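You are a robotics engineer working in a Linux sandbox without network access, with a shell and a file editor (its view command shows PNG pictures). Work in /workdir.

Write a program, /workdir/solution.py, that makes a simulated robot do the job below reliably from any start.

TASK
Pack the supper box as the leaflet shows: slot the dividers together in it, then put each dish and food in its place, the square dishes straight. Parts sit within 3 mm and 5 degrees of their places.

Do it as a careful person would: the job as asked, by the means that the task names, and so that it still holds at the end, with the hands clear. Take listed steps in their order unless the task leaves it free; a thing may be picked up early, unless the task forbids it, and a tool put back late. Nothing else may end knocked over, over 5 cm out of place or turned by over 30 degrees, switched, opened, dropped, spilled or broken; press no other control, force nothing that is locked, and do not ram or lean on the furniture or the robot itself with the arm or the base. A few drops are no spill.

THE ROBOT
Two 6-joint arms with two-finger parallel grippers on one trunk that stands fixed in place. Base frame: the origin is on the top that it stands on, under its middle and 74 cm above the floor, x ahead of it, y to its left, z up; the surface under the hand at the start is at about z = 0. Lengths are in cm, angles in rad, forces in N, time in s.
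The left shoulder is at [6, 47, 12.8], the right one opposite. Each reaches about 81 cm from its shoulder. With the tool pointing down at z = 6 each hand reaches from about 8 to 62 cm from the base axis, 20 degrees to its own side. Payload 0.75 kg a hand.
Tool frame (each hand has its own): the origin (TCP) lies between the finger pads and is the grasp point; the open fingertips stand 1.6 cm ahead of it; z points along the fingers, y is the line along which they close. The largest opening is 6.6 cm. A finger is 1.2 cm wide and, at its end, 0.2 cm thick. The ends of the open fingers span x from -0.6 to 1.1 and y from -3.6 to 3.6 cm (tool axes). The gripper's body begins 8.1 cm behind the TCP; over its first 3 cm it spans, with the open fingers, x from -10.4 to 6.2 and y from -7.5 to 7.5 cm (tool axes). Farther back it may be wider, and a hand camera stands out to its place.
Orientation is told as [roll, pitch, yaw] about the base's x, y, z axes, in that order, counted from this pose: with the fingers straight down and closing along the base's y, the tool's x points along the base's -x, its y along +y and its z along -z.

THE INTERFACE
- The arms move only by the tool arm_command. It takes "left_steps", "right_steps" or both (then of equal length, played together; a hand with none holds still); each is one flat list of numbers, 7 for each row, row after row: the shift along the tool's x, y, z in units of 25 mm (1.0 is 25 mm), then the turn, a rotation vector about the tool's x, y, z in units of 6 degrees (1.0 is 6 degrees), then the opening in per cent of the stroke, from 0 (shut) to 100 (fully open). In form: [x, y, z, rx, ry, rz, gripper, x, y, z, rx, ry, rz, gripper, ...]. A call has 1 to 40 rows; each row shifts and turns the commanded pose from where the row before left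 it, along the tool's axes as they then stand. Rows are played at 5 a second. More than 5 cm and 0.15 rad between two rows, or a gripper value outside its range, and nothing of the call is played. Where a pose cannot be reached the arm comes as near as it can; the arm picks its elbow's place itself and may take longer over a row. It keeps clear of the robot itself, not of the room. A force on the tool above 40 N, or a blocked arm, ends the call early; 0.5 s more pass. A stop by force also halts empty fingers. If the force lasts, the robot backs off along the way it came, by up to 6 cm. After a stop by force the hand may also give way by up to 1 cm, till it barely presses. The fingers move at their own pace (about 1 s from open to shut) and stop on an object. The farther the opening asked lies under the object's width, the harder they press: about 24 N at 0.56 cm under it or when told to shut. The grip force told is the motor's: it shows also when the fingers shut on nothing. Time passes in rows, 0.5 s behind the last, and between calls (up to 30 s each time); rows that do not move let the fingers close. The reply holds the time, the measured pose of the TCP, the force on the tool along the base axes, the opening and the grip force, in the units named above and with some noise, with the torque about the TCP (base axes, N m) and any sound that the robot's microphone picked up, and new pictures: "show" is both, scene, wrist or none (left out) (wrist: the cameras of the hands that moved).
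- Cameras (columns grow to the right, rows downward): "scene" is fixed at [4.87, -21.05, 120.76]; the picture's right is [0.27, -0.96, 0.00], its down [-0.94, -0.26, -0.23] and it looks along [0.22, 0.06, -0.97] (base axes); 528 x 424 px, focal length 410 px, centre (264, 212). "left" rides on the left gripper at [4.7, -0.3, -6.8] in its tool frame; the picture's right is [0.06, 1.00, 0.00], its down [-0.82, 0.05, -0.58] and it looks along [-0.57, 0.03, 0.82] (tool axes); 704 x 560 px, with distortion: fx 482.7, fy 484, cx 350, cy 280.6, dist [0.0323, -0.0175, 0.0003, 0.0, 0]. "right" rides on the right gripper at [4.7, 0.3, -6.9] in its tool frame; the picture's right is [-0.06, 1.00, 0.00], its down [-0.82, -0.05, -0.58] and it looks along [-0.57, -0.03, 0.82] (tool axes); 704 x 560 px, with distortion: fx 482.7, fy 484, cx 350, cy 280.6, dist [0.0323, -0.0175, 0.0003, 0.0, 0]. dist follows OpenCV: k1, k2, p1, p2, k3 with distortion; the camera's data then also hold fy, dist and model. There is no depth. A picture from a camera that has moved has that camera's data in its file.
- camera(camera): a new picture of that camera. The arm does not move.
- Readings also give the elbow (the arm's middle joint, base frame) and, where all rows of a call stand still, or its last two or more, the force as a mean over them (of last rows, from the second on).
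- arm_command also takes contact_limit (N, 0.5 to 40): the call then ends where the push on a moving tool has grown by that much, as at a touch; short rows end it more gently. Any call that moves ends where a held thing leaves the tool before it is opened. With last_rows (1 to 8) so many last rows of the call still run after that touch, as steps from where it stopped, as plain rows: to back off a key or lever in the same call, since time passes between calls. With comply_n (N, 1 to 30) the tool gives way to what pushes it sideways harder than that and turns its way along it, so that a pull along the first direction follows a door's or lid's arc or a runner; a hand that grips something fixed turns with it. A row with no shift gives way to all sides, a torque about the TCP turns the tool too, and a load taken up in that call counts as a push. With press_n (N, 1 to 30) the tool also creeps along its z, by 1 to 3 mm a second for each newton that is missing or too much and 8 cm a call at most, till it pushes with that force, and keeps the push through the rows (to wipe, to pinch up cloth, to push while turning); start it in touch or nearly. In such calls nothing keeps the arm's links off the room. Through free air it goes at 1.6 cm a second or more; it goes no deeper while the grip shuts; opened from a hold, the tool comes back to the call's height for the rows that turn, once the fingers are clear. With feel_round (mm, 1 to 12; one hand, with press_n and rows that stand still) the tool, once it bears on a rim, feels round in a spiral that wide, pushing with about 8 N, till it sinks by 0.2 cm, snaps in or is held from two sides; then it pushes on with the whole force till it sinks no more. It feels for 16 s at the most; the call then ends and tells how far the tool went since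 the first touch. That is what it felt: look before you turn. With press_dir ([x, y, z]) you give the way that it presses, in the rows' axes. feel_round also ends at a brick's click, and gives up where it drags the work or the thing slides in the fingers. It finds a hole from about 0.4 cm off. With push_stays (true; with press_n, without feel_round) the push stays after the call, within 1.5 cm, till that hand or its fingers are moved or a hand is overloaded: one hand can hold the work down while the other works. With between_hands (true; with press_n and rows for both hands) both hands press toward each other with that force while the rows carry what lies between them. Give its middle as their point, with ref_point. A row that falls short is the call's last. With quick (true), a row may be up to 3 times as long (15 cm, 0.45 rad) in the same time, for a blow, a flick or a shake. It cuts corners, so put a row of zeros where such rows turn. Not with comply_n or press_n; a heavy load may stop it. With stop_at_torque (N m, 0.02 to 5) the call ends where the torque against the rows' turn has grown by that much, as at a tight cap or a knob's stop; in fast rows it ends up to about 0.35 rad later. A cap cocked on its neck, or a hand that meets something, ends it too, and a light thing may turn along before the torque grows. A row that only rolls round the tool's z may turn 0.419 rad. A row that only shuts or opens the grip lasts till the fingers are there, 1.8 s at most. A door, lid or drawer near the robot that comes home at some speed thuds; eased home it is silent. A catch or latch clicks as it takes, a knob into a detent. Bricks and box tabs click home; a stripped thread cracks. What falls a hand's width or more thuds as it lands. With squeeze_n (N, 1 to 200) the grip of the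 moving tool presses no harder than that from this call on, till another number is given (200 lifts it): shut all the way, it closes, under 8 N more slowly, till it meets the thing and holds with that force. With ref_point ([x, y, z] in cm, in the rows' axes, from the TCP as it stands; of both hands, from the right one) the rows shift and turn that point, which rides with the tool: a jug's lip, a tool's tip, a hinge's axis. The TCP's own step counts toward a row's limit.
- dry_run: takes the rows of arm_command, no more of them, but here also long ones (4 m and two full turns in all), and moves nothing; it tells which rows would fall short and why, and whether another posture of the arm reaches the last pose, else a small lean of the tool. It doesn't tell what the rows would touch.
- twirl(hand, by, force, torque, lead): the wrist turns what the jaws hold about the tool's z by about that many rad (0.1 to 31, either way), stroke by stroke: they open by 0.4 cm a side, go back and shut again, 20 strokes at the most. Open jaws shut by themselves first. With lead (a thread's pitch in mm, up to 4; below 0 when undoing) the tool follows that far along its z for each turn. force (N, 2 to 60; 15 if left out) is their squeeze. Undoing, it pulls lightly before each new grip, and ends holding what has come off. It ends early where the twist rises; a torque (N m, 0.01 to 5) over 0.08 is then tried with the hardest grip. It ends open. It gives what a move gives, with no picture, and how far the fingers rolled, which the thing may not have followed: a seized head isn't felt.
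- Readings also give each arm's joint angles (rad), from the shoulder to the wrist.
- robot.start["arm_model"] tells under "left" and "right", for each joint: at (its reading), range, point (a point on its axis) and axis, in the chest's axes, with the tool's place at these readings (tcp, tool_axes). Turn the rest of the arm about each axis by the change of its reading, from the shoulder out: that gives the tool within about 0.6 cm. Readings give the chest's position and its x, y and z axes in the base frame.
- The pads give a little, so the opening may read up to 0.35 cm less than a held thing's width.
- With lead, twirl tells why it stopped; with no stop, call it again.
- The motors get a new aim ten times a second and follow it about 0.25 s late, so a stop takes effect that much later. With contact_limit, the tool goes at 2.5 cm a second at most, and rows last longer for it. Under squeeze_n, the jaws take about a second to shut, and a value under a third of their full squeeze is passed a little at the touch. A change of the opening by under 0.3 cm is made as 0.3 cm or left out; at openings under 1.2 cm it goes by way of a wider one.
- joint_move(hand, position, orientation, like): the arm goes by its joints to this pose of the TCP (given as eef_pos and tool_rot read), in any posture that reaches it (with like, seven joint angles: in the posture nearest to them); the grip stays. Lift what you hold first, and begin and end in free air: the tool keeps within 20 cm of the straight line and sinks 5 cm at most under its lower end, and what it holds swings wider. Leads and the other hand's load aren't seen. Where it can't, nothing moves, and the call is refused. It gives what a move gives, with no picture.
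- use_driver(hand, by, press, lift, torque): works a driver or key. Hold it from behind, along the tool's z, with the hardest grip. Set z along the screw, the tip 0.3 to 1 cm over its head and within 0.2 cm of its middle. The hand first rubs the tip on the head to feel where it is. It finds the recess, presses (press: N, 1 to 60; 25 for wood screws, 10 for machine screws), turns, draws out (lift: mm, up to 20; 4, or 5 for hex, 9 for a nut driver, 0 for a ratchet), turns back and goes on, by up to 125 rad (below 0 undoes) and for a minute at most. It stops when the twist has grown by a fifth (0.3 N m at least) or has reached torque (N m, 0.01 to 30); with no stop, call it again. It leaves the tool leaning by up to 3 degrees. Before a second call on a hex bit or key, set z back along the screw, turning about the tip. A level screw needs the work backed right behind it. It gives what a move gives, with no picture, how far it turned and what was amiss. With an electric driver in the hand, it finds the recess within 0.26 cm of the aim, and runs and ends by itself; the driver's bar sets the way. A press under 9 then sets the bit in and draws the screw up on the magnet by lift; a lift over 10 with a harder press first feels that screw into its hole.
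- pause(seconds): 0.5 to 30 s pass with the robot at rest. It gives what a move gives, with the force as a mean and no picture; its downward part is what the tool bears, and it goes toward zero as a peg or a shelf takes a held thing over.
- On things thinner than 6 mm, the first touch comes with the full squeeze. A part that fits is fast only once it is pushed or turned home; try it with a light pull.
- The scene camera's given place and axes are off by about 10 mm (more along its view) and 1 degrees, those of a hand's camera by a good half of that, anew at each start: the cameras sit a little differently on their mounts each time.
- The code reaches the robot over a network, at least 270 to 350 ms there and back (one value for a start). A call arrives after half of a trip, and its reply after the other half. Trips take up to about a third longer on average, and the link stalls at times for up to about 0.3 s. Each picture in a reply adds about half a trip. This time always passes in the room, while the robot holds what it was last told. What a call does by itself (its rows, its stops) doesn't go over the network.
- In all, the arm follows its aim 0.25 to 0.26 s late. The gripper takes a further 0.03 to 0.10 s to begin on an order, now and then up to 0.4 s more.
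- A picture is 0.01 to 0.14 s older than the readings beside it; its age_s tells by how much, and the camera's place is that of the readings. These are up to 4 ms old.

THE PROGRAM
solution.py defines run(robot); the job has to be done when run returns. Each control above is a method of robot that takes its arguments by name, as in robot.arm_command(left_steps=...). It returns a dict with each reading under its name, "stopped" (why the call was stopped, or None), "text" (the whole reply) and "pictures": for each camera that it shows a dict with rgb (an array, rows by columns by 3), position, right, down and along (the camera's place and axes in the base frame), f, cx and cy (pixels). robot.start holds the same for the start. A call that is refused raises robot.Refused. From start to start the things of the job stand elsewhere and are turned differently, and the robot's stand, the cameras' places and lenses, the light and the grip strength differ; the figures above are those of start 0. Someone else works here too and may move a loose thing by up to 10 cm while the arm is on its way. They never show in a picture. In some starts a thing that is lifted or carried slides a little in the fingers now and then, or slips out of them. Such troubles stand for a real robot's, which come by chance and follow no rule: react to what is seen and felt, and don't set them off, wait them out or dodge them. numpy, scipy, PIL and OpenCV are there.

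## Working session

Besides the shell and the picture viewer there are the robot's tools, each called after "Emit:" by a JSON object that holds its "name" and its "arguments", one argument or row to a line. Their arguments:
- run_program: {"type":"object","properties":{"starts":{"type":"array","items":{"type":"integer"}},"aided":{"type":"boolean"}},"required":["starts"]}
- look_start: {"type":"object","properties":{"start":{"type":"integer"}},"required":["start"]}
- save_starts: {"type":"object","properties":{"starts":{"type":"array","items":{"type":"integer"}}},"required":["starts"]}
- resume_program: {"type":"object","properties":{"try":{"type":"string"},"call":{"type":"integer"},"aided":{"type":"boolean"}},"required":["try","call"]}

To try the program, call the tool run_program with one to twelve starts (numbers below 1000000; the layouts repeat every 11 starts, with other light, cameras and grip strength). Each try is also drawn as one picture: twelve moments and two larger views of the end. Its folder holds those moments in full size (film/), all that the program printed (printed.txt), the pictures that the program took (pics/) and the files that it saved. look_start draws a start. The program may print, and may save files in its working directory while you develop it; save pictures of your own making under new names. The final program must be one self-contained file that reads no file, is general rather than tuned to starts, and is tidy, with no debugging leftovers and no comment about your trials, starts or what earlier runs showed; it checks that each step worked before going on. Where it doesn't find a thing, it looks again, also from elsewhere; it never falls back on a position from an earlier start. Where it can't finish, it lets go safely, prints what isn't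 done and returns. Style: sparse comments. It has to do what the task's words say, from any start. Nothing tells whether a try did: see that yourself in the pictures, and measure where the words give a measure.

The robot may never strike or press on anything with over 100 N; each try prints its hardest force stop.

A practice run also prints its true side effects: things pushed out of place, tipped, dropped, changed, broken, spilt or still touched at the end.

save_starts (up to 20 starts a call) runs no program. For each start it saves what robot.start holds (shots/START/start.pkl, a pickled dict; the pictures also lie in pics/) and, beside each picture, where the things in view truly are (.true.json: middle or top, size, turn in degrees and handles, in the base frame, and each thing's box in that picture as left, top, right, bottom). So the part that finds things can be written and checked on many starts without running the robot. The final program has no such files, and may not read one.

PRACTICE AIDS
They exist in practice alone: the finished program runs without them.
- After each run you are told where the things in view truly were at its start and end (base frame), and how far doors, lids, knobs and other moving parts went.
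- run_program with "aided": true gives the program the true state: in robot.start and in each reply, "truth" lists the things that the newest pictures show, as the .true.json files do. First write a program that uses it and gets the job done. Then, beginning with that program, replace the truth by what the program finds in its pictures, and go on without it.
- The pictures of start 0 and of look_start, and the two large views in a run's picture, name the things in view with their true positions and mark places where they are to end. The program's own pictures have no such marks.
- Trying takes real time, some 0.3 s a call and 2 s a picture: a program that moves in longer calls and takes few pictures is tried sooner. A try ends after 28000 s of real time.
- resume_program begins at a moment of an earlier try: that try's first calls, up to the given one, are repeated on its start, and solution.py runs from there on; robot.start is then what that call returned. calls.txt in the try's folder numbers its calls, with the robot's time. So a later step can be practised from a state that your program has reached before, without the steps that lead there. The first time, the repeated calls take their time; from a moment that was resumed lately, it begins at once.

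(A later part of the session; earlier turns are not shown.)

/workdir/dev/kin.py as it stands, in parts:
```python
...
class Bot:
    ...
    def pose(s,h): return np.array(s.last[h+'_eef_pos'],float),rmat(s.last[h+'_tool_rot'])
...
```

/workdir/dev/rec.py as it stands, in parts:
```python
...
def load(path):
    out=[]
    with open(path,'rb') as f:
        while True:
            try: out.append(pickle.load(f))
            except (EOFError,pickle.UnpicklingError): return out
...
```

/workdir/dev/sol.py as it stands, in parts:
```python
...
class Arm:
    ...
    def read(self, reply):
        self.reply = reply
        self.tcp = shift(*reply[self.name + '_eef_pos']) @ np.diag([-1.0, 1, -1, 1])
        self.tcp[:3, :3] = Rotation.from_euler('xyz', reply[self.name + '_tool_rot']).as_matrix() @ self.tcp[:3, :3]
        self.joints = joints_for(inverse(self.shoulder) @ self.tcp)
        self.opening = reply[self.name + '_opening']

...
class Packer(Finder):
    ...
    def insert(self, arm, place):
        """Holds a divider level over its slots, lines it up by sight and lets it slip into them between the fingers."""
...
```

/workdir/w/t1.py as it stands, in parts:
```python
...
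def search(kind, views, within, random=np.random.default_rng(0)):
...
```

```bash
cd /workdir; cat > w/stat.py <<'E'
import glob,re,numpy as np
P={'omelette':'green dish','salmon':'white dish','radish':'blue bowl'}
first={}; rel=[]; fin=[]
for f in sorted(glob.glob('runs/05[456]_*/log.txt')+glob.glob('runs/060_*/log.txt')):
    last={}; pose={}; put=False
    for l in open(f):
        if ' put ' in l: put=True
        m=re.search(r' examine (.*?) [\d.]+ <(\S+) (\S+) ',l)
        if m: pose[m[1]]=np.array([float(m[2]),float(m[3])])
        m=re.search(r' miss (.*?) \[(.*?)\] \[(.*?)\] (\d+)',l)
        if m and 'divider' not in m[1]:
            e=np.array(m[2].split(),float)[:2]; n=np.hypot(*e)
            if put and n<2: first.setdefault(m[1],[]).append(n)
            put=False; last[m[1]]=n
    if len(last)==9 and max(last.values())<.3:
        fin.append(max(last.values())); rel.append([np.hypot(*(pose[a]-pose[b])) for a,b in P.items()])
for k,v in first.items(): v=np.array(v); print('%-11s n %3d  median %.2f  <.175: %.2f  <.21: %.2f  >.3: %.2f'%(k,len(v),np.median(v),(v<.175).mean(),(v<.21).mean(),(v>.3).mean()))
rel=np.array(rel); print(len(rel),'worst per run, box:',np.sort(fin)[-12:].round(2)); print('worst per run, dish:',np.sort(rel.max(1))[-12:].round(2))
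E
python3 w/stat.py
python3 - <<'E'
import sys,glob,numpy as np
sys.path.insert(0,'/workdir/dev')
from rec import load
P={'rolled omelette slice':'square green dish','grilled salmon piece':'square white dish','simmered radish round':'little blue bowl'}
R=[]
for d in sorted(glob.glob('/workdir/runs/05[56]_*')+glob.glob('/workdir/runs/060_*')):
    if 'is packed' not in open(d+'/log.txt').read(): continue
    T={}
    for r in load(d+'/rec.pkl')[-120:]:
        for t in r[2].get('truth') or []: T[t['name']]=t
    R.append(max(np.hypot(*np.subtract(T[a]['centre'],T[b]['centre'])[:2]) for a,b in P.items()))
print(len(R),np.sort(R).round(2))
E
```

```text
green dish  n  46  median 0.09  <.175: 0.89  <.21: 0.96  >.3: 0.02
white dish  n  49  median 0.10  <.175: 0.82  <.21: 0.88  >.3: 0.04
blue bowl   n  44  median 0.08  <.175: 0.91  <.21: 0.91  >.3: 0.02
omelette    n  43  median 0.09  <.175: 0.93  <.21: 0.98  >.3: 0.00
salmon      n  46  median 0.07  <.175: 0.89  <.21: 0.98  >.3: 0.00
radish      n  48  median 0.07  <.175: 0.88  <.21: 0.96  >.3: 0.00
bean sweet  n  57  median 0.15  <.175: 0.68  <.21: 0.89  >.3: 0.04
soy pot     n  45  median 0.09  <.175: 0.84  <.21: 0.93  >.3: 0.04
rice cake   n  42  median 0.08  <.175: 0.95  <.21: 1.00  >.3: 0.00
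40 worst per run, box: [0.18 0.18 0.18 0.19 0.19 0.19 0.19 0.19 0.2  0.2  0.21 0.24]
worst per run, dish: [0.23 0.24 0.24 0.25 0.25 0.25 0.25 0.28 0.29 0.31 0.35 0.36]
30 [0.   0.1  0.1  0.1  0.1  0.1  0.1  0.1  0.1  0.14 0.14 0.14 0.14 0.14
 0.14 0.14 0.14 0.14 0.2  0.2  0.2  0.2  0.2  0.22 0.22 0.22 0.22 0.22
 0.22 0.32]
```

```bash
cd /workdir; ls; ls dev w | head -120; cmp solution.py w/solution_058.py && echo same; cat dev/build.sh dev/final.sh
```

```text
__pycache__
dev
pics
runs
shots
solution.py
src
start0
w
dev:
__pycache__
ba1.py
base0.py
boxmoves.py
brief.py
build.sh
calls.py
crop.py
data.py
ed.py
final.sh
fing.py
fit0.py
fitshape.py
full.py
harness.py
jit.py
kin.py
model0.py
mont.py
off.py
plot.py
rec.py
report.sh
score.py
score2.py
shapes0.py
show.py
sol.py
tspot.py
tspot2.py
v.sh
weak.py
x1.py
x2.py
x3.py
x4.py

w:
a.jpg
a.png
a.txt
a1.jpg
a1.py
a2.py
a3.jpg
a3.py
a4.jpg
a4.py
a5.jpg
a5.py
a6.py
a7.jpg
a7.py
a8.py
b.png
body.pk
c.png
cal1.0.pkl
cal2.2.pkl
col.pkl
dd.py
df.py
df2.py
df3.py
df4.py
div_new.py
dr.py
dv
e1.py
e10.py
e11.py
e12.py
e13.py
e14.py
e15.py
e16.py
e17.py
e18.py
e19.py
e2.py
e20.py
e21.py
e22.py
e23.py
e24.py
e25.py
e26.py
e27.py
e3.py
e4.py
e5.py
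e6.py
e7.py
e8.py
e9.py
early.py
end058.txt
ends.jpg
ev_up.py
ev_up2.py
ev_up3.py
ex_a.pkl
ex_b.pkl
f.png
f.txt
fit6.pkl
fit8.pkl
fr.pkl
fr0.py
fr1.py
fr2.py
fr3.py
fr4.py
fr5.py
ins.py
ins2.py
joints.py
lay.py
same
#!/bin/sh
cd /workdir; cat src/*.py > dev/sol.py
cat >> dev/sol.py <<'F'


def note(*a):
    pass
F
#!/bin/sh
cd /workdir; cat src/*.py | grep -vE '^\s*note\(' > solution.py; python3 -m py_compile solution.py && grep -c '' solution.py; grep -n 'note' solution.py
```

```bash
cd /workdir; cat src/70_job.py
```

```text
# ---------------------------------------------------------------- the job

def grips(width, height, depth, offsets=(0,), attitude=np.eye(4), fee=0.0):
    """Tool poses in a thing's frame that reach depth beyond a point at height, with their widths and costs."""
    return [(attitude @ shift(along, 0, height) @ pointing(0, tilt * DEG) @ shift(z=depth), width,
             fee + ((tilt + 7 * along) / (15 if along else 35)) ** 2)
            for along in offsets for tilt in (0, 15, -15, 30, -30, 40, -40, 50, -50)]


class Thing:
    """Something to be packed: its place in the box, the ways to grip it, and where it was last seen."""

    def __init__(self, kind, x, y, raised, squeeze, ways, yaw=0.0):
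        self.kind, self.squeeze = kind, squeeze
        self.place = flat(x, y, yaw, BOX_FLOOR + raised + kind.size[2] / 2)
        self.spins = turn(Z, np.arange(0, 6.28, kind.period or 15 * DEG))
        if kind is RADISH:
            self.spins = np.vstack([self.spins, self.spins @ UPSIDE_DOWN])
        tools, self.widths, self.fees = map(np.array, zip(*ways))
        self.grips = self.spins @ tools[:, None]
        self.divider = kind in (LONG_DIVIDER, SHORT_DIVIDER)
        # A divider is let go while it still stands proud.
        self.drop = shift(z=2.4 * self.divider)
        self.ends = grid((-kind.size[0] / 2, kind.size[0] / 2), [0], [-kind.size[2] / 2])
        self.pose, self.sure, self.done = None, False, False
        self.tries, self.balks = 0, 0


def supper():
    """The things in the order of the leaflet."""
    def dish_grips(width, rim, depth):
        return grips(width, rim, depth) + grips(width - 0.2, 0, 0.4, attitude=UPSIDE_DOWN, fee=6)

    def slice_grips(kind):
        return grips(kind.size[1], 0.3, 0.25) + grips(kind.size[0], 0.3, 0.25, attitude=turn(Z, np.pi / 2), fee=0.7)

    def round_grips(width, height):
        return grips(width, height, 0.3) + grips(width, -height, 0.3, attitude=UPSIDE_DOWN, fee=6)

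    def strip_grips(*offsets):
        """By the faces from either edge or, if it lies flat, by both edges."""
        return grips(0.6, 0.7, 0.7, offsets[:3]) + grips(0.6, 0.7, 0.7, offsets[1:3], UPSIDE_DOWN, 6) + [
            way for side in (ON_SIDE, inverse(ON_SIDE)) for depth, fee in ((0.15, 3), (-0.1, 5))
            for way in grips(3.6, 0, depth, offsets, side, fee)]

    long, short = strip_grips(0, 6, -6, 11, -11), strip_grips(0, 6, -6)
    column, row, dish_floor = 9.2, 4.65, 0.52
    return [Thing(LONG_DIVIDER, 0, 0, 0, 200, long),
            Thing(SHORT_DIVIDER, -4.6, 0, 0, 200, short, np.pi / 2),
            Thing(SHORT_DIVIDER, 4.6, 0, 0, 200, short, np.pi / 2),
            Thing(GREEN_DISH, column, row, 0, 10, dish_grips(5.6, 0.9, 0.6)),
            Thing(WHITE_DISH, 0, row, 0, 10, dish_grips(5.6, 0.9, 0.6)),
            Thing(BOWL, -column, row, 0, 10, dish_grips(5.3, 1.25, 0.8)),
            Thing(OMELETTE, column, row, dish_floor, 4, slice_grips(OMELETTE)),
            Thing(SALMON, 0, row, dish_floor, 4, slice_grips(SALMON)),
            Thing(RADISH, -column, row, dish_floor, 4, grips(3.5, 0.85, 0.3)),
            Thing(SWEET, column, -row, 0, 4, round_grips(4.8, -0.3)),
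            Thing(POT, 0, -row, 0, 8, round_grips(3.75, -0.15)),
            Thing(RICE, -column, -row, 0, 4, round_grips(5.25, -0.1))]


def strain(arm, tools):
    """How hard it is for an arm to come down to each tool pose; inf where it cannot."""
    joints, slant = arm.solve(np.array([tools, shift(z=TRAVEL_HEIGHT) @ tools])), np.abs(tools[..., 2, 1])
    good = within_limits(joints).all(0) & (np.ptp(joints, axis=0).max(-1) < 1) & (slant < 0.75)
    return np.where(good, stiffness(joints).sum(0) + 20 * slant ** 2, np.inf)


def cheapest(costs):
    return np.unravel_index(np.argmin(costs), np.shape(costs))


class Finder(Cell):
    """Keeps track of the box and the things."""

    def __init__(self, robot):
        super().__init__(robot)
        self.things, self.fixtures = supper(), []

    def obstacles(self, but=None, sure=False):
        things = [thing for thing in self.things if thing is not but and thing.pose is not None and thing.sure >= sure]
        return (carried(self.box, BOX_WALLS) + self.fixtures
                + [part for thing in things for part in carried(thing.pose, thing.kind.blocks)])

    def in_box(self, pose):
        return bool((np.abs((inverse(self.box) @ pose)[:2, 3]) < np.array(BOX_INSIDE) / 2 + 1).all())

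    def miss(self, thing):
        """The shift and turn of a thing from its place."""
        steps = np.array([offset(self.box @ thing.place @ spin, thing.pose) for spin in thing.spins])
        return steps[length(steps[:, 3:]).argmin()]

    def slotted(self, thing, pose):
        """For each end of a divider at a pose, whether it is in its slot or in the mouth of it."""
        along, across, height = moved(inverse(self.box @ thing.place) @ pose, thing.ends).T
        depth = SLOT_DEPTH / 2 - height
        return ((np.abs(np.abs(along) - thing.ends[1, 0]) < 1.5) & (np.abs(across) < np.minimum(0.13 + depth, 0.35))
                & (depth > -0.05) & thing.divider & (lean(pose) < 20 * DEG))

    def in_place(self, thing):
        """What has been put right more often is judged by limits nearer to those of the task."""
        step, slack = self.miss(thing), min(0.14 + 0.035 * thing.tries, 0.29)
        note('miss', thing.kind.name, step[:3], step[3:] / DEG, thing.tries)
        if thing.divider:
            return self.slotted(thing, thing.pose).all() and moved(thing.pose, thing.ends)[:, 2].max() < BOX_FLOOR + slack
        return (length(step[:2]) < slack and abs(step[2]) < 0.4 and length(step[3:5]) < 12 * DEG
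                and abs(step[5]) * bool(thing.kind.period) < 16 * slack * DEG)

    def awkwardness(self, box):
        """How hard the places are to reach; the box looks the same from both ends."""
        return sum(min((strain(arm, box @ thing.place @ thing.grips).min(1) + thing.fees * thing.widths).min()
                       for arm in self.arms) for thing in self.things[3:])

    def take_stock(self):
        """Calibrates, then notes where everything seems to be."""
        for _ in range(4):
            try:
                views = self.calibrate()
                break
            except MISHAPS as trouble:
                print(f'Calibrating: {trouble}.')
        else:
            raise Trouble('the arms could not be calibrated')
        self.box = min(self.box, self.box @ turn(Z, np.pi), key=self.awkwardness)
        leaflet, share = spot_leaflet(views)
        if share < 0.6:
            views = self.survey(3, views)
            leaflet, share = spot_leaflet(views)
        note('leaflet', leaflet, share)
        stand = carried(leaflet, LEAFLET_STAND)
        if share > 0.4:
            self.furniture = stand + PANTRY_CORNERS
        taken = [(self.box, np.array([14.4, 9.9, BOX_HEIGHT]))] + stand + PANTRY_CORNERS + POLE + STANDS
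        for _, pose in BOARD.spot(views, taken, 2)[:1]:
            self.fixtures += carried(pose, BOARD.blocks)
        for score, pose in FULL_RACK.spot(views, taken, 4)[:1]:
            note('rack', pose, score)
            self.fixtures += carried(pose, [RACK])
            taken += carried(pose, FULL_RACK.blocks)
            for thing, (_, y) in zip(self.things, RACK_SLOTS):
                thing.pose = pose @ shift(y=y)
        found = [(score, thing, pose) for thing in self.things[3:] for score, pose in thing.kind.spot(views, taken, 6)]
        for _, thing, pose in sorted(found, key=first, reverse=True):
            if thing.pose is None and all(other.pose is None or length((other.pose - pose)[:2, 3]) > 3
                                          for other in self.things):
                thing.pose = pose
        for thing in self.things[3:]:
            try:
                self.locate(thing, [pose for score, other, pose in found if other is thing and score > 0.3][:3])
            except MISHAPS as trouble:
                print(f'Taking stock: {trouble}.')

    def anchor(self, view):
        """Corrects the camera pose of a picture by the box in it."""
        screens = [part for thing in self.things if thing.pose is not None and not thing.divider
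                   for part in carried(thing.pose, thing.kind.blocks)]
        screens += [(arm.load(), arm.held.kind.size / 2) for arm in self.arms if arm.held]
        screens = carried(inverse(self.box), screens)
        divided = all(thing.pose is not None and self.in_box(thing.pose) for thing in self.things[:3])
        seen, share, _ = refine(self.box, [0.4, 0.4, 0.15, 0.005, 0.005, 0.012], (25, 12, 6, 3, 3), [(view, view.camera)],
                                functools.partial(match_box, blocks=screens, divided=divided))
        step = offset(self.box, seen)
        note('anchor', view, share, step[:3], step[3:] / DEG)
        if share < 0.4 or length(step[:2]) > 1 or abs(step[5]) > 3 * DEG:
            self.find_box()
            raise Trouble('the box was not where it had been')
        view.correction = self.box @ inverse(seen)

    def flank(self, arm, kind, pose, slant):
        """Takes a picture of a divider from about this slant to its plane, with its ends clear of the box's rim."""
        ends = moved(pose, grid((-1, 1), [0], (-0.7, 0, 0.7)) * kind.size / 2)
        points = np.vstack([ends, moved(pose, kind.hull)] + [moved(self.box, BOX_RIM)] * self.in_box(pose))
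        joints, cameras, seen = self.viewpoints(arm, points, (18, 36), (25, 90), self.furniture, 6000)
        eyes, rims = cameras[:, None, :3, 3], [(at, half + 0.25) for at, half in carried(self.box, BOX_TOPS)]
        plain = seen[:, :len(ends)] & ~blocked(rims, ends[None], 2 * ends - eyes)
        eyes = moved(inverse(righted(pose)), eyes[:, 0])
        costs = (np.abs(np.arctan2(eyes[:, 1], eyes[:, 2]) - slant) / 0.12 + 8 * (1 - seen.mean(1)) + 4 * (1 - plain.mean(1))
                 + 0.08 * length(eyes) + 0.15 * length(joints - arm.joints))
        return self.visit(arm, joints, np.where(seen.mean(1) > 0.45, costs, np.inf))

    def flanks(self, arm, thing, pose):
        """Pictures of a divider from both sides, masked and, at the box, anchored."""
        side = np.copysign(DEG, (arm.shoulder - pose)[:3, 3] @ righted(pose)[:3, 1])
        self.park(self.other(arm))
        for view in filter(None, (self.flank(arm, thing.kind, pose, side * slant) for slant in (52, 18, -38, -55, 40, 25))):
            if self.in_box(pose):
                self.anchor(view)
            yield self.masked(view, thing)

    def masked(self, view, thing):
        """If the thing is a divider, hides the other dividers and the black of the box in a picture."""
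        if thing.divider:
            for (at, half), top in zip(carried(self.box, BOX_WALLS), carried(self.box, BOX_TOPS)):
                view.cover([(at, half) if (view.camera - at)[:2, 3] @ (at - self.box)[:2, 3] > 0 else top])
            for other in self.things[:3]:
                if other is not thing and other.pose is not None:
                    view.cover(carried(other.pose, other.kind.blocks))
        return view

    def as_read(self, view, pose):
        """Where a pose in the box lies by the readings of the arm that took the picture."""
        if self.in_box(pose):
            self.anchor(view)
        return inverse(view.correction) @ pose

    def move_box(self, box):
        for thing in self.things:
            if thing.pose is not None and self.in_box(thing.pose):
                thing.pose = box @ inverse(self.box) @ thing.pose
        self.box = box

    def follow_box(self, views):
        """Takes the box to be where anchored pictures show it; returns the change."""
        drift = np.mean([offset(self.box, inverse(view.correction) @ self.box) for view in views], 0)
        change = self.box @ flat(*drift[[0, 1, 5]]) @ inverse(self.box)
        self.move_box(change @ self.box)
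        return change

    def find_box(self):
        arms = [arm for arm in self.nearer(self.box[:3, 3]) if not arm.held]
        for spread in (1, 1.5):
            views = self.inspect(moved(self.box, BOX_RIM * [spread, spread, 1]), 32 * spread, arms, [])
            for start in filter(np.any, [self.box, spot_box(views)]) if views else ():
                start = start @ turn(Z, np.pi * (start[:2, 0] @ self.box[:2, 0] < 0))
                box, share, _ = refine(start, [2, 2, 0, 0, 0, 0.1], (45, 25, 12, 6, 3, 3),
                                       [(view, view.camera) for view in views], match_box, 0.1)
                note('find_box', share, offset(self.box, box))
                if share > 0.6:
                    return self.move_box(box)
        raise Trouble('the box was not found again')

    def inspect(self, points, distance, arms, blocks):
        """Two pictures of the points from different sides, or none."""
        for elevation, farther in ((60, 8), (35, 22)):
            for arm in arms:
                self.park(self.other(arm))
                top = self.look(arm, points, (distance, distance + farther), (elevation, 90), blocks)
                side = top and self.look(arm, points, (distance, distance + 20), (35, 75), blocks, top)
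                if side:
                    return [top, side]
        return []

    def examine(self, thing, pose):
        """Looks for a thing at and around a pose; tells whether it is there."""
        kind, blocks, boxed = thing.kind, self.obstacles(thing, sure=not thing.divider), self.in_box(pose)
        arms = self.nearer(pose[:3, 3])
        if thing.divider:
            views = list(itertools.islice(itertools.chain(*[self.flanks(arm, thing, pose) for arm in arms]), 3))
        else:
            views = self.inspect(moved(pose, corners(kind.size + [1.5, 1.5, 0])), 18 + 0.45 * kind.size[0], arms, blocks)
            for view in views if boxed else ():
                self.anchor(view)
        if len(views) < 2:
            return False
        if self.slotted(thing, pose).any():
            starts = righted(pose) @ turn(Y, -np.arcsin(pose[2, 0])), self.box @ thing.place
            rails = carried(starts[1], [block(along, 0, 0, 0.7, 0.9, SLOT_DEPTH / 2) for along in thing.ends[:, 0]])
            fits = [kind.fit_upright(views, start, 0.01, blocks + rails) for start in starts]
            options = [(1.3 * share * kind.colouring(views, found, blocks), found) for found, share, _ in fits]
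        elif thing.divider:
            options = [(0, pose) if lean(pose) > 5 * DEG else kind.confirm(views, pose, blocks)]
        else:
            options = [kind.confirm(views, start, blocks) for start in (pose, self.box @ thing.place)[:1 + boxed]]
        if max(options, key=first)[0] < (0.5 if boxed else 0.75):
            options += kind.spot(views, blocks, 2, length(MAP - pose[:3, 3]) < 14)
        score, found = max(options, key=first)
        note('examine', kind, views, score, found)
        if score < (0.4 if boxed else 0.5):
            return False
        thing.pose, thing.sure = found, length((found - pose)[:3, 3]) < (0.4 if boxed or score < 0.65 else 3)
        self.follow_box(views)
        return True

    def guesses(self, thing, hints):
        """Where a thing may be: where it was last or seemed to be, else nearby, else anywhere on the table."""
        last = thing.pose
        if last is not None:
            yield last
            yield from [pose for pose in hints if length((pose - last)[:2, 3]) > 3]
        for count in (0, 2, 4)[last is None:]:
            views = self.survey(count) if count else self.inspect(last[:3, 3] + grid((-12, 0, 12), (-12, 0, 12), [0]), 36,
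                                                                  self.nearer(last[:3, 3]), [])
            blocks = self.obstacles(thing, sure=not thing.divider) + self.surroundings()
            spots = thing.kind.spot([self.masked(view, thing) for view in views], blocks, 6) if views else []
            yield from [pose for score, pose in spots if score > 0.2][:1 + count]

    def locate(self, thing, hints=()):
        empty = []
        for pose in self.guesses(thing, hints):
            if sum(length((pose - other)[:2, 3]) < 3 for other in empty) < 2:
                if self.examine(thing, pose):
                    return
                empty.append(pose)
        thing.pose = None
        raise Trouble(f'the {thing.kind.name} was not found')
```

```bash
cd /workdir; cat src/80_packer.py; cat src/90_run.py
```

```text
class Packer(Finder):
    """Moves the things to their places."""

    def effort(self, arm, tools, widths, thing):
        """The cost of each tool pose (inf where it is barred) and the gap around the hand there."""
        costs, blocks = strain(arm, tools), self.obstacles(thing)
        gaps = np.full(costs.shape, -1.0)
        for width in np.unique(widths):
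            chosen = np.isfinite(costs) & (widths == width)
            if chosen.any():
                points, radii = hand_balls(width + 0.4, fine=True)
                points = moved(tools[chosen], points)
                near = [part for part in blocks if distance_to([part], points[:, 0]) < 20]
                joints = arm.solve(tools[chosen])
                leeway = np.minimum(self.leeway(*arm.balls(joints)), reserve(joints) - 0.3)
                free = ((points[..., 2] - radii).min(-1) > 0.05) & (leeway > 0.1)
                gaps[chosen] = np.where(free, distance_to(near, points, radii), -1)
                costs[chosen] += np.maximum(2 - leeway, 0) ** 2
        costs += 4 * np.maximum(0.8 - gaps, 0) ** 2 + 15 * np.maximum(0.1 - gaps, 0)
        return np.where(gaps > -0.18, costs, np.inf), gaps

    def onward(self, thing):
        """The cost of getting a thing to its place for each arm and way to grip it, and that of a detour."""
        tools = self.box @ thing.drop @ thing.place @ thing.grips
        costs = np.array([self.effort(arm, tools, thing.widths[:, None], thing)[0].min(1) for arm in self.arms])
        aside = np.abs(thing.grips[:, 0, 0, 3]) > 3
        costs[:, aside] = np.inf
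        best = (costs + thing.fees).min(1, keepdims=True)
        if np.isinf(best).all():
            raise Trouble(f'the place of the {thing.kind.name} is out of reach')
        # A divider passes from hand to hand only if one of them holds it off its middle.
        passed = np.minimum(best[::-1] + 5, best + 10)
        detours = np.where(aside, passed, passed[::-1] + 5) if thing.divider else best.min() + 2.5
        return dict(zip(self.arms, thing.fees + np.minimum(costs, detours))), np.max(detours)

    def above(self, arm, tool):
        centres, radii = arm.balls(arm.solve(tool))
        return shift(z=max(TRAVEL_HEIGHT + 0.6 - (centres[:, 2] - radii).min(), 0)) @ tool

    def stuck(self, arm):
        return arm.held and self.slotted(arm.held, arm.load()).any()

    def rise(self, arm):
        """Lifts a hand, unless that would lift the box."""
        tool = self.above(arm, arm.tool())
        if tool[2, 3] > arm.tool()[2, 3] + 0.5 and not self.stuck(arm):
            arm.slide(tool, learn=0)

    def choose(self, thing):
        """The arm, grip, width and opening that promise most."""
        options = []
        for arm, onward in self.onward(thing)[0].items():
            costs = self.effort(arm, thing.pose @ thing.grips, thing.widths[:, None], thing)[0]
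            costs += onward[:, None] + self.random.uniform(0, 0.3 + thing.balks / 2, costs.shape)
            way, spin = cheapest(costs)
            options.append((costs[way, spin], arm, thing.grips[way, spin], thing.widths[way]))
        cost, arm, grip, width = min(options, key=first)
        note('choose', thing.kind.name, [option[0] for option in options], arm.name, lean(thing.pose @ grip @ UPSIDE_DOWN) / DEG, grip[:3, 3], width)
        if np.isinf(cost):
            raise Trouble(f'the {thing.kind.name} is out of reach')
        wider = np.linspace(0, 1.6, 17)
        gaps = self.effort(arm, np.array([thing.pose @ grip] * len(wider)), width + wider, thing)[1]
        return arm, grip, width, min(width + 0.4 + wider[gaps > np.minimum(gaps[0], wider / 2) - 0.03].max(), FULL_OPENING)

    def take(self, arm, thing, pose, grip, width, standoff, doubt=0.4):
        """From the standoff, looks at a thing once more, goes in and grips it."""
        kind, view = thing.kind, self.masked(self.snap(arm), thing)
        along, yaw = (0.1, 0.008) if thing.divider else (doubt, doubt / kind.radius)
        spread = [along, doubt, 0.05, 0.01, 0.01, yaw]
        fits = [kind.fit([view], pose @ shift(y=across), spread, (30, 14, 6, 3, 3), self.obstacles(thing), 0, level(pose))
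                for across in ((0, 0.4, -0.4) if thing.divider else (0,))]
        seen, share = max(fits, key=lambda fit: fit[1] * kind.colouring([view], fit[0]))
        note('take', kind, view, share, kind.colouring([view], seen), seen, offset(pose, seen))
        if share < (0.7 if kind.colouring([view], seen) < 0.3 else 0.4):
            # What other views keep confirming is in the end taken on their word.
            thing.balks, seen = thing.balks + 1, pose
            if thing.balks % 4:
                raise Trouble(f'the {kind.name} was not where it had been')
        if doubt < 0.1 or not kind.period:
            seen = shift(*(seen - pose)[:3, 3] * (doubt > 0.1)) @ pose
        arm.settle(standoff @ seen @ grip, np.eye(4), corners((1, width, 0)), 0.15)
        arm.nudge(seen @ grip, 3)
        arm.set_jaws(0, thing.squeeze)
        note('gripped', arm.opening, width, offset(seen @ grip, arm.tool()))
        if not 0.75 * width - 0.25 < arm.opening < width + 0.5:
            thing.balks += 1
            arm.set_jaws(min(width + 1.5, FULL_OPENING))
            raise Trouble(f'the {kind.name} was not gripped well')
        # The pads centre the thing along their closing line only.
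        arm.hold = shift(*offset(arm.tool(), seen @ grip)[:3] * [1, 0, 1]) @ inverse(grip)
        arm.held, arm.width, thing.pose = thing, width, None

    def pick(self, thing):
        thing.sure, boxed = False, self.in_box(thing.pose)
        arm, grip, width, opening = self.choose(thing)
        self.park(self.other(arm))
        arm.jaws = opening
        self.travel(arm, arm.solve(self.above(arm, thing.pose @ grip)))
        pose = self.as_read(self.snap(arm), thing.pose) if boxed else thing.pose
        standoff = shift(z=moved(pose, thing.kind.points)[:, 2].max() + 1 - (pose @ grip)[2, 3])
        arm.slide(standoff @ pose @ grip)
        self.take(arm, thing, pose, grip, width, standoff, 0.08 if boxed else 0.4)
        if boxed and thing.divider and not self.stuck(arm):
            self.draw_out(arm)
        self.rise(arm)

    def release(self, arm, gap):
        thing = arm.held
        arm.held, thing.pose = None, arm.load()
        thing.tries += self.in_box(thing.pose) and not thing.divider
        arm.set_jaws(min(arm.width + 0.4 + np.clip(gap, 0, 1), FULL_OPENING))

    def gauge(self, arm):
        """Measures with an arm's own camera how a thing sits in its hand; returns the picture."""
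        kind, view, tool = arm.held.kind, self.snap(arm), arm.tool()
        squashed = tool @ np.diag([1, min((arm.opening + 0.2) / arm.width, 1), 1, 1]) @ arm.hold
        seen, share = kind.fit([view], squashed, [0.3, 0.1, 0.2, 0.02, 0.1, 0.03], (40, 20, 10, 5, 3, 3), play=0, frame=tool)
        seen = seen @ inverse(squashed) @ arm.load()
        note('gauge', kind, view, share, seen, (inverse(arm.tool()) @ seen - arm.hold)[:3, 3], offset(arm.load(), seen)[3:] / DEG)
        if share > 0.4:
            arm.hold = inverse(tool) @ seen
        return view

    def watch(self, arm):
        """Measures with the other arm's camera how a thing sits in the hand, in which it may have swung."""
        kind, pose = arm.held.kind, arm.load()
        views = self.inspect(moved(pose, kind.hull), 20 + 0.3 * kind.size[0], [self.other(arm)], [])
        for swing in sorted(range(-120, 121, 6), key=abs) if views else ():
            start = arm.tool() @ turn(Y, swing * DEG) @ arm.hold
            seen, share = kind.fit(views, start, [0.5, 0.5, 0.4, 0.05, 0.05, 0.03], (30, 14, 6, 3, 3), play=0.1)
            if share > (0.6 if swing else 0.4):
                note('watch', kind, views, share, swing, seen, offset(pose, seen)[:3], offset(pose, seen)[3:] / DEG)
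                if arm.held.divider and kind.notched(views, seen @ UPSIDE_DOWN) > kind.notched(views, seen) + 10:
                    seen = seen @ UPSIDE_DOWN
                arm.hold = inverse(arm.tool()) @ seen
                if length(offset(pose, seen)[3:]) > 12 * DEG:
                    raise Trouble(f'the {kind.name} has turned in the hand')
                return

    def spot_check(self, arm, roll=0.01):
        """Measures with the other arm's camera where a held divider is over the box; tells whether it was as expected."""
        thing, views, tools, share = arm.held, [], [], 0
        for view in self.flanks(self.other(arm), thing, arm.load()):
            views, tools = views + [view], tools + [arm.tool()]
            if len(views) > 1:
                tool = tools[len(tools) // 2]
                seen, share, ends = thing.kind.fit_held(views, tool, arm.hold, roll, self.obstacles(thing))
                if len(views) > 3 and ends > 1:
                    break
        if share < 0.5:
            raise Trouble(f'the {thing.kind.name} cannot be seen in the hand')
        slip = moved(inverse(tool @ arm.hold) @ seen, thing.ends) - thing.ends
        note('watch', thing.kind, views, share, ends, len(views), seen, slip)
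        arm.hold = inverse(tool) @ self.follow_box(views) @ seen
        return ends > 1 and (np.abs(slip) < [0.15, 0.15, 0.4]).all()

    def vantage(self, arm, tool):
        """A pose at or beside a tool pose from which the hand's camera sees the box, past the load, in both directions."""
        steps = grid(*[np.arange(-9, 10, 3)] * 2)
        tools, eye = np.array([shift(*step) @ tool for step in steps]), arm.mount[None, :3, 3]
        fingers, worth, joints = finger_mask(arm, arm.opening, 10), 16, arm.solve(tools)
        for line in BOX_LINES:
            points = moved(inverse(tools) @ self.box, line)
            hidden = (marked(fingers, project(arm.lens, moved(inverse(arm.mount), points))) | (length(points - eye) > 26)
                      | blocked([(arm.hold, arm.held.kind.size / 2 + 0.2)], eye, points))
            worth = np.minimum(worth, (~hidden).sum(1))
        good = within_limits(joints) & (self.room(arm, joints) > 0) & (np.abs(joints - arm.solve(tool)).max(1) < 0.5)
        best = np.argmax(worth * good - 0.5 * length(steps))
        note('vantage', steps[best], worth[best], worth[24])
        return tools[best]

    def put(self, arm, place, gap):
        thing, kind = arm.held, arm.held.kind
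        self.park(self.other(arm))
        over = self.above(arm, place @ inverse(arm.hold))
        self.travel(arm, arm.solve(self.vantage(arm, over) if self.in_box(place) else over))
        aim = self.as_read(self.gauge(arm), place)
        arm.slide(over, shift(z=BOX_HEIGHT + 0.7 - kind.foot(aim)) @ aim @ inverse(arm.hold))
        arm.settle(shift(z=0.4) @ aim, arm.hold, corners(kind.size * [0.7, 0.7, 0]), [0.07, 0.07, 0.2])
        arm.nudge(aim @ inverse(arm.hold), 2)
        note('put', offset(aim, arm.load()))
        self.release(arm, gap - 0.3)
        thing.pose = place
        self.rise(arm)

    def insert(self, arm, place):
        """Holds a divider level over its slots, lines it up by sight and lets it slip into them between the fingers."""
        thing, hover = arm.held, place @ shift(z=SLOT_DEPTH + 0.65)
        points, slack = np.vstack([thing.ends, [0, 0, 1.8]]), np.array([[0.04, 0.04, 0.25]] * 2 + [[9, 0.12, 9]])
        self.travel(arm, arm.solve(self.above(arm, shift(z=1) @ self.box @ hover @ inverse(arm.hold))))
        arm.relax()
        hold = arm.hold
        self.spot_check(arm)
        if length(offset(hold, arm.hold)[3:]) > 8 * DEG:
            raise Trouble(f'the {thing.kind.name} has turned in the hand')
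        arm.settle(self.box @ hover, arm.hold, thing.ends, [0.15, 0.2, 0.2])
        arm.relax()
        for _ in range(5):
            arm.trim(self.box @ hover, arm.hold, points, 2 * slack)
            if self.spot_check(arm) & arm.trim(self.box @ hover, arm.hold, points, slack):
                break
        note('ends', 'before', moved(inverse(self.box @ place) @ arm.load(), thing.ends) - [0, 0, SLOT_DEPTH / 2])
        arm.set_jaws(1.3)
        arm.hold = inverse(arm.tool()) @ shift(z=-1) @ arm.load()
        self.work_in(arm)

    def work_in(self, arm):
        """Grips a divider anew and pushes it down if both its ends are in their slots, else takes it out again."""
        thing = arm.held
        self.spot_check(arm, 0.05)
        pose, tool = arm.load(), arm.tool()
        inside = self.slotted(thing, pose)
        note('ends', 'after', moved(inverse(self.box @ thing.place) @ pose, thing.ends) - [0, 0, SLOT_DEPTH / 2], inside)
        _, across, height = (inverse(pose) @ tool)[:3, 3]
        arm.nudge(shift(*pose[:3, :3] @ [0, -across, min(0.6 * inside.all() - height, 0)]) @ tool, 2)
        arm.set_jaws(0)
        arm.hold = inverse(arm.tool()) @ pose
        if inside.all():
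            home = arm.tool()[2, 3] - (pose - thing.place)[2, 3] - 0.3
            arm.press(home if thing.kind is LONG_DIVIDER else SLOT_TOP + 0.4, 22)
            arm.relax()
            self.release(arm, 1)
        elif inside.any():
            self.draw_out(arm)
        self.rise(arm)

    def draw_out(self, arm):
        """Lifts a divider, lower end out of its slot, while the other hand holds the box down."""
        pose, helper = arm.load(), self.other(arm)
        spots = [flat(x, 9.3 * way, 0, BOX_HEIGHT) for x in (-10, -7, -4.6, 0, 4.6, 7, 10) for way in (1, -1)]
        spots = self.box @ (spots + [flat(13.8 * way, y, np.pi / 2, BOX_HEIGHT) for y in (-5, 0, 5) for way in (1, -1)])
        levers = moved(inverse(level(pose)), spots[:, :3, 3])[:, 1]
        _, tool = self.come_over([helper], spots, (levers / 3) ** 2, None)
        helper.settle(shift(z=0.6) @ tool, np.eye(4), np.zeros((1, 3)), 0.15)
        helper.slide(shift(z=-0.2) @ tool, learn=0)
        helper.press(tool[2, 3] - 1, 22)
        lifted = shift(z=0.6) @ arm.tool()
        away = shift(*level(pose)[:3, 0] * np.sign(pose[2, 0]) * 2.6 * self.stuck(arm)) @ lifted
        arm.slide(lifted, away, self.above(arm, shift(z=2) @ away), pace=0.4, learn=0)
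        self.rise(helper)

    def come_over(self, arms, spots, fees, thing):
        """Brings the open fingertips of an arm over one of the spots on an edge; returns the arm and the tool pose there."""
        # Tilted fingertips bear with their lower corners.
        tools = spots[:, None] @ [pointing(yaw * DEG, tilt * DEG) @ shift(np.clip(-tilt / 65, -0.45, 0.45))
                                  for yaw in (90, -90) for tilt in range(-45, 46, 5)]
        costs = np.array([self.effort(arm, shift(z=0.5) @ tools, FULL_OPENING, thing)[0] for arm in arms])
        costs += 10 * (1 + tools[..., 2, 2]) + np.reshape(fees, (-1, 1))
        if len(arms) == 1:
            rooms = np.min([self.room(arms[0], arms[0].solve(shift(z=up) @ tools), 0) for up in (0, 5)], 0)
            costs += np.where(rooms > 0, np.maximum(3 - rooms, 0), np.inf)
        which, *best = cheapest(costs)
        arm, tool = arms[which], tools[tuple(best)]
        note('over', costs.min(), arm.name, lean(tool @ UPSIDE_DOWN) / DEG, inverse(self.box) @ tool)
        if np.isinf(costs.min()):
            raise Trouble('the place to press on is out of reach')
        self.park(self.other(arm))
        arm.jaws = FULL_OPENING
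        self.travel(arm, arm.solve(shift(z=2.5) @ self.above(arm, tool)))
        return arm, self.as_read(self.snap(arm), tool)

    def seat(self, thing):
        """Pushes a divider home with both fingertips on its edge, where it stands highest."""
        place = self.box @ thing.place
        slope = thing.pose[2, 0] * np.sign(thing.pose[:3, 0] @ place[:3, 0])
        along = np.clip(slope * thing.ends[1, 0] ** 2, -3.2, 3.2)
        proud = thing.pose[2, 3] - place[2, 3] + slope * along + abs(slope) * FULL_OPENING / 2
        note('seat', along, proud)
        thing.sure, thing.tries = False, thing.tries + 1
        arm, tool = self.come_over(self.arms, place[None] @ shift(along, 0, SLOT_DEPTH / 2), 0, thing)
        arm.settle(shift(z=proud + 0.7) @ tool, np.eye(4), corners((0, FULL_OPENING, 0)), 0.15)
        arm.slide(shift(z=proud - 0.2) @ tool, learn=0)
        arm.press(tool[2, 3] - 0.8, min(18 + 4 * thing.tries, 30))
        thing.pose = shift(z=np.clip(arm.tool()[2, 3] - tool[2, 3], 0, SLOT_DEPTH - 0.5)) @ self.box @ thing.place
        self.rise(arm)

    def relay(self, arm):
        """A free place on the table from which a thing gets on best, and the gap there; None if there is none."""
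        thing = arm.held
        spots = self.random.uniform([8, -45, -np.pi], [58, 45, np.pi], (1500, 3))
        poses = np.array([flat(*spot, thing.kind.size[2] / 2) for spot in spots])
        blocks = self.obstacles(thing) + self.surroundings()
        poses = poses[distance_to(blocks, poses[:, None, :3, 3]) > thing.kind.radius + 2.5]
        poses = poses[np.isfinite(strain(arm, poses @ inverse(arm.hold)))][:150]
        costs, gaps = self.effort(arm, poses @ inverse(arm.hold), arm.width, thing)
        costs += np.min([(strain(other, poses[:, None, None] @ thing.grips).min(2) + onward).min(1)
                         for other, onward in self.onward(thing)[0].items()], 0)
        note('relay', len(poses), costs.min(initial=np.inf))
        return (poses[costs.argmin()], gaps[costs.argmin()]) if np.isfinite(costs).any() else None

    def meeting(self, giver):
        """The giver's joints, and a grip and width for the other hand, for a handover in the air."""
        thing, taker = giver.held, self.other(giver)
        mine, radii = hand_balls(giver.opening + 1)
        theirs = moved(giver.hold @ thing.grips, np.array([hand_balls(width + 2)[0] for width in thing.widths])[:, None])
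        apart = np.min([(length(theirs - centre) - radii - radius).min(-1) for centre, radius in zip(mine, radii)], 0)
        fees = self.onward(thing)[0][taker][:, None] + np.maximum(3 - apart, 0) + np.where(apart > 1, 0, np.inf)
        ways, spins = np.unravel_index(np.argsort(fees, None)[:40], fees.shape)
        poses = np.array([shift(*self.random.uniform([18, -20, 14], [45, 20, 32])) @ turn(Z, self.random.uniform(0, 2 * np.pi))
                          @ motion(np.r_[0, 0, 0, self.random.normal(0, self.random.choice([0.1, 1]), 3)]) for _ in range(3000)])
        joints = giver.solve(poses @ inverse(giver.hold))
        poses, joints = poses[within_limits(joints)], joints[within_limits(joints)]
        tools = poses[:, None] @ thing.grips[ways, spins]
        reaches = taker.solve(np.array([tools, tools @ shift(z=-8)]))
        costs = np.where(within_limits(reaches).all(0), stiffness(reaches).sum(0), np.inf)
        costs += fees[ways, spins] + (2 * stiffness(joints) + 1 - poses[:, 2, 2])[:, None]
        for k, j in zip(*np.unravel_index(np.argsort(costs, None)[:300], costs.shape)):
            if (np.isfinite(costs[k, j]) and self.room(taker, reaches[1, k, j], mate=joints[k]) > 1
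                    and self.room(giver, joints[k], mate=reaches[1, k, j]) > 1):
                note('meeting', costs[k, j], apart[ways[j], spins[j]], poses[k][:3, 3], lean(poses[k]) / DEG)
                return joints[k], thing.grips[ways[j], spins[j]], thing.widths[ways[j]]
        raise Trouble(f'the {thing.kind.name} cannot be handed over')

    def hand_over(self, giver):
        thing, taker = giver.held, self.other(giver)
        joints, grip, width = self.meeting(giver)
        self.park(taker)
        self.travel(giver, joints)
        self.watch(giver)
        pose, taker.jaws = giver.load(), min(width + 2.2, FULL_OPENING)
        tool = pose @ grip
        self.travel(taker, taker.solve(tool @ shift(z=-8)))
        standoff = shift(*-(1 - moved(inverse(grip), thing.kind.points)[:, 2].min().clip(-3, 0)) * tool[:3, 2])
        taker.slide(standoff @ tool)
        self.take(taker, thing, pose, grip, width, standoff)
        self.release(giver, 1)
        thing.pose = None
        giver.slide(giver.tool() @ shift(z=-7), learn=0)

    def deliver(self, arm):
        """Takes what an arm holds to its place, or passes it on."""
        thing = arm.held
        places = self.box @ thing.place @ thing.spins
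        costs, gaps = self.effort(arm, thing.drop @ places @ inverse(arm.hold), arm.width, thing)
        best = costs.argmin()
        note('deliver', thing.kind.name, arm.name, costs[best], gaps[best])
        if costs[best] < self.onward(thing)[1] + 1 and not (thing.divider and abs(inverse(arm.hold)[0, 3]) > 3):
            return self.insert(arm, thing.place @ thing.spins[best]) if thing.divider else self.put(arm, places[best], gaps[best])
        spot = None if thing.divider else self.relay(arm)
        if not spot and not thing.divider and np.isfinite(costs[best]):
            spot = places[best], gaps[best]
        return self.put(arm, *spot) if spot else self.hand_over(arm)

    def recover(self):
        """Notes a lost load and lifts the hands."""
        for arm in self.arms:
            if arm.held:
                arm.set_jaws(0, arm.held.squeeze)
                if arm.opening < 0.3 * arm.width:
                    thing, pose = arm.held, level(arm.load())
                    arm.held, thing.pose = None, thing.kind.resting(pose, 0)
            try:
                self.rise(arm)
            except Trouble as trouble:
                print(f'Lifting the hand: {trouble}.')

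    def pack(self, thing):
        """Works on a thing until it is seen in its place; tells whether it needed a touch."""
        tries, thing.sure, thing.done = thing.tries, thing.sure and not thing.done, False
        twin = self.things[2]
        for _ in range(30):
            note('step', self, thing)
            try:
                holders = [arm for arm in self.arms if arm.held]
                if holders:
                    (self.work_in if self.stuck(holders[0]) else self.deliver)(holders[0])
                elif not thing.sure:
                    self.locate(thing)
                elif self.in_place(thing):
                    thing.done = True
                    return thing.tries > tries
                elif self.slotted(thing, thing.pose).all():
                    self.seat(thing)
                elif thing is self.things[1] and twin.pose is not None and lean(thing.pose) > lean(twin.pose) + 0.3:
                    thing.pose, twin.pose, thing.sure = twin.pose, thing.pose, False
                else:
                    self.pick(thing)
            except MISHAPS as trouble:
                print(f'Packing the {thing.kind.name}: {trouble}.')
                self.recover()
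        raise Trouble(f'the {thing.kind.name} is not in its place')

    def pack_all(self):
        """Packs everything, then goes over it again until nothing needs a touch."""
        for thing in self.things:
            self.pack(thing)
        for _ in range(3):
            for thing in self.things:
                thing.tries += 1
            if not any([self.pack(thing) for thing in self.things if not thing.divider]):
                break

    def let_go(self, arm):
        """Sets down what an arm still holds and folds it away."""
        self.rise(arm)
        if arm.held:
            spot = None if self.stuck(arm) else self.relay(arm)
            if spot:
                self.put(arm, *spot)
            else:
                arm.press(0, 8)
                arm.relax()
                self.release(arm, 1)
                self.rise(arm)
        self.park(arm)


def run(robot):
    packer = Packer(robot)
    try:
        packer.take_stock()
        packer.pack_all()
        print('The supper box is packed.')
    except MISHAPS as trouble:
        print(f'Giving up: {trouble}. Not in place:', ', '.join(thing.kind.name for thing in packer.things if not thing.done))
    for arm in packer.arms:
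        try:
            packer.let_go(arm)
        except MISHAPS as trouble:
            print(f'The {arm.name} arm is not folded away: {trouble}.')
```

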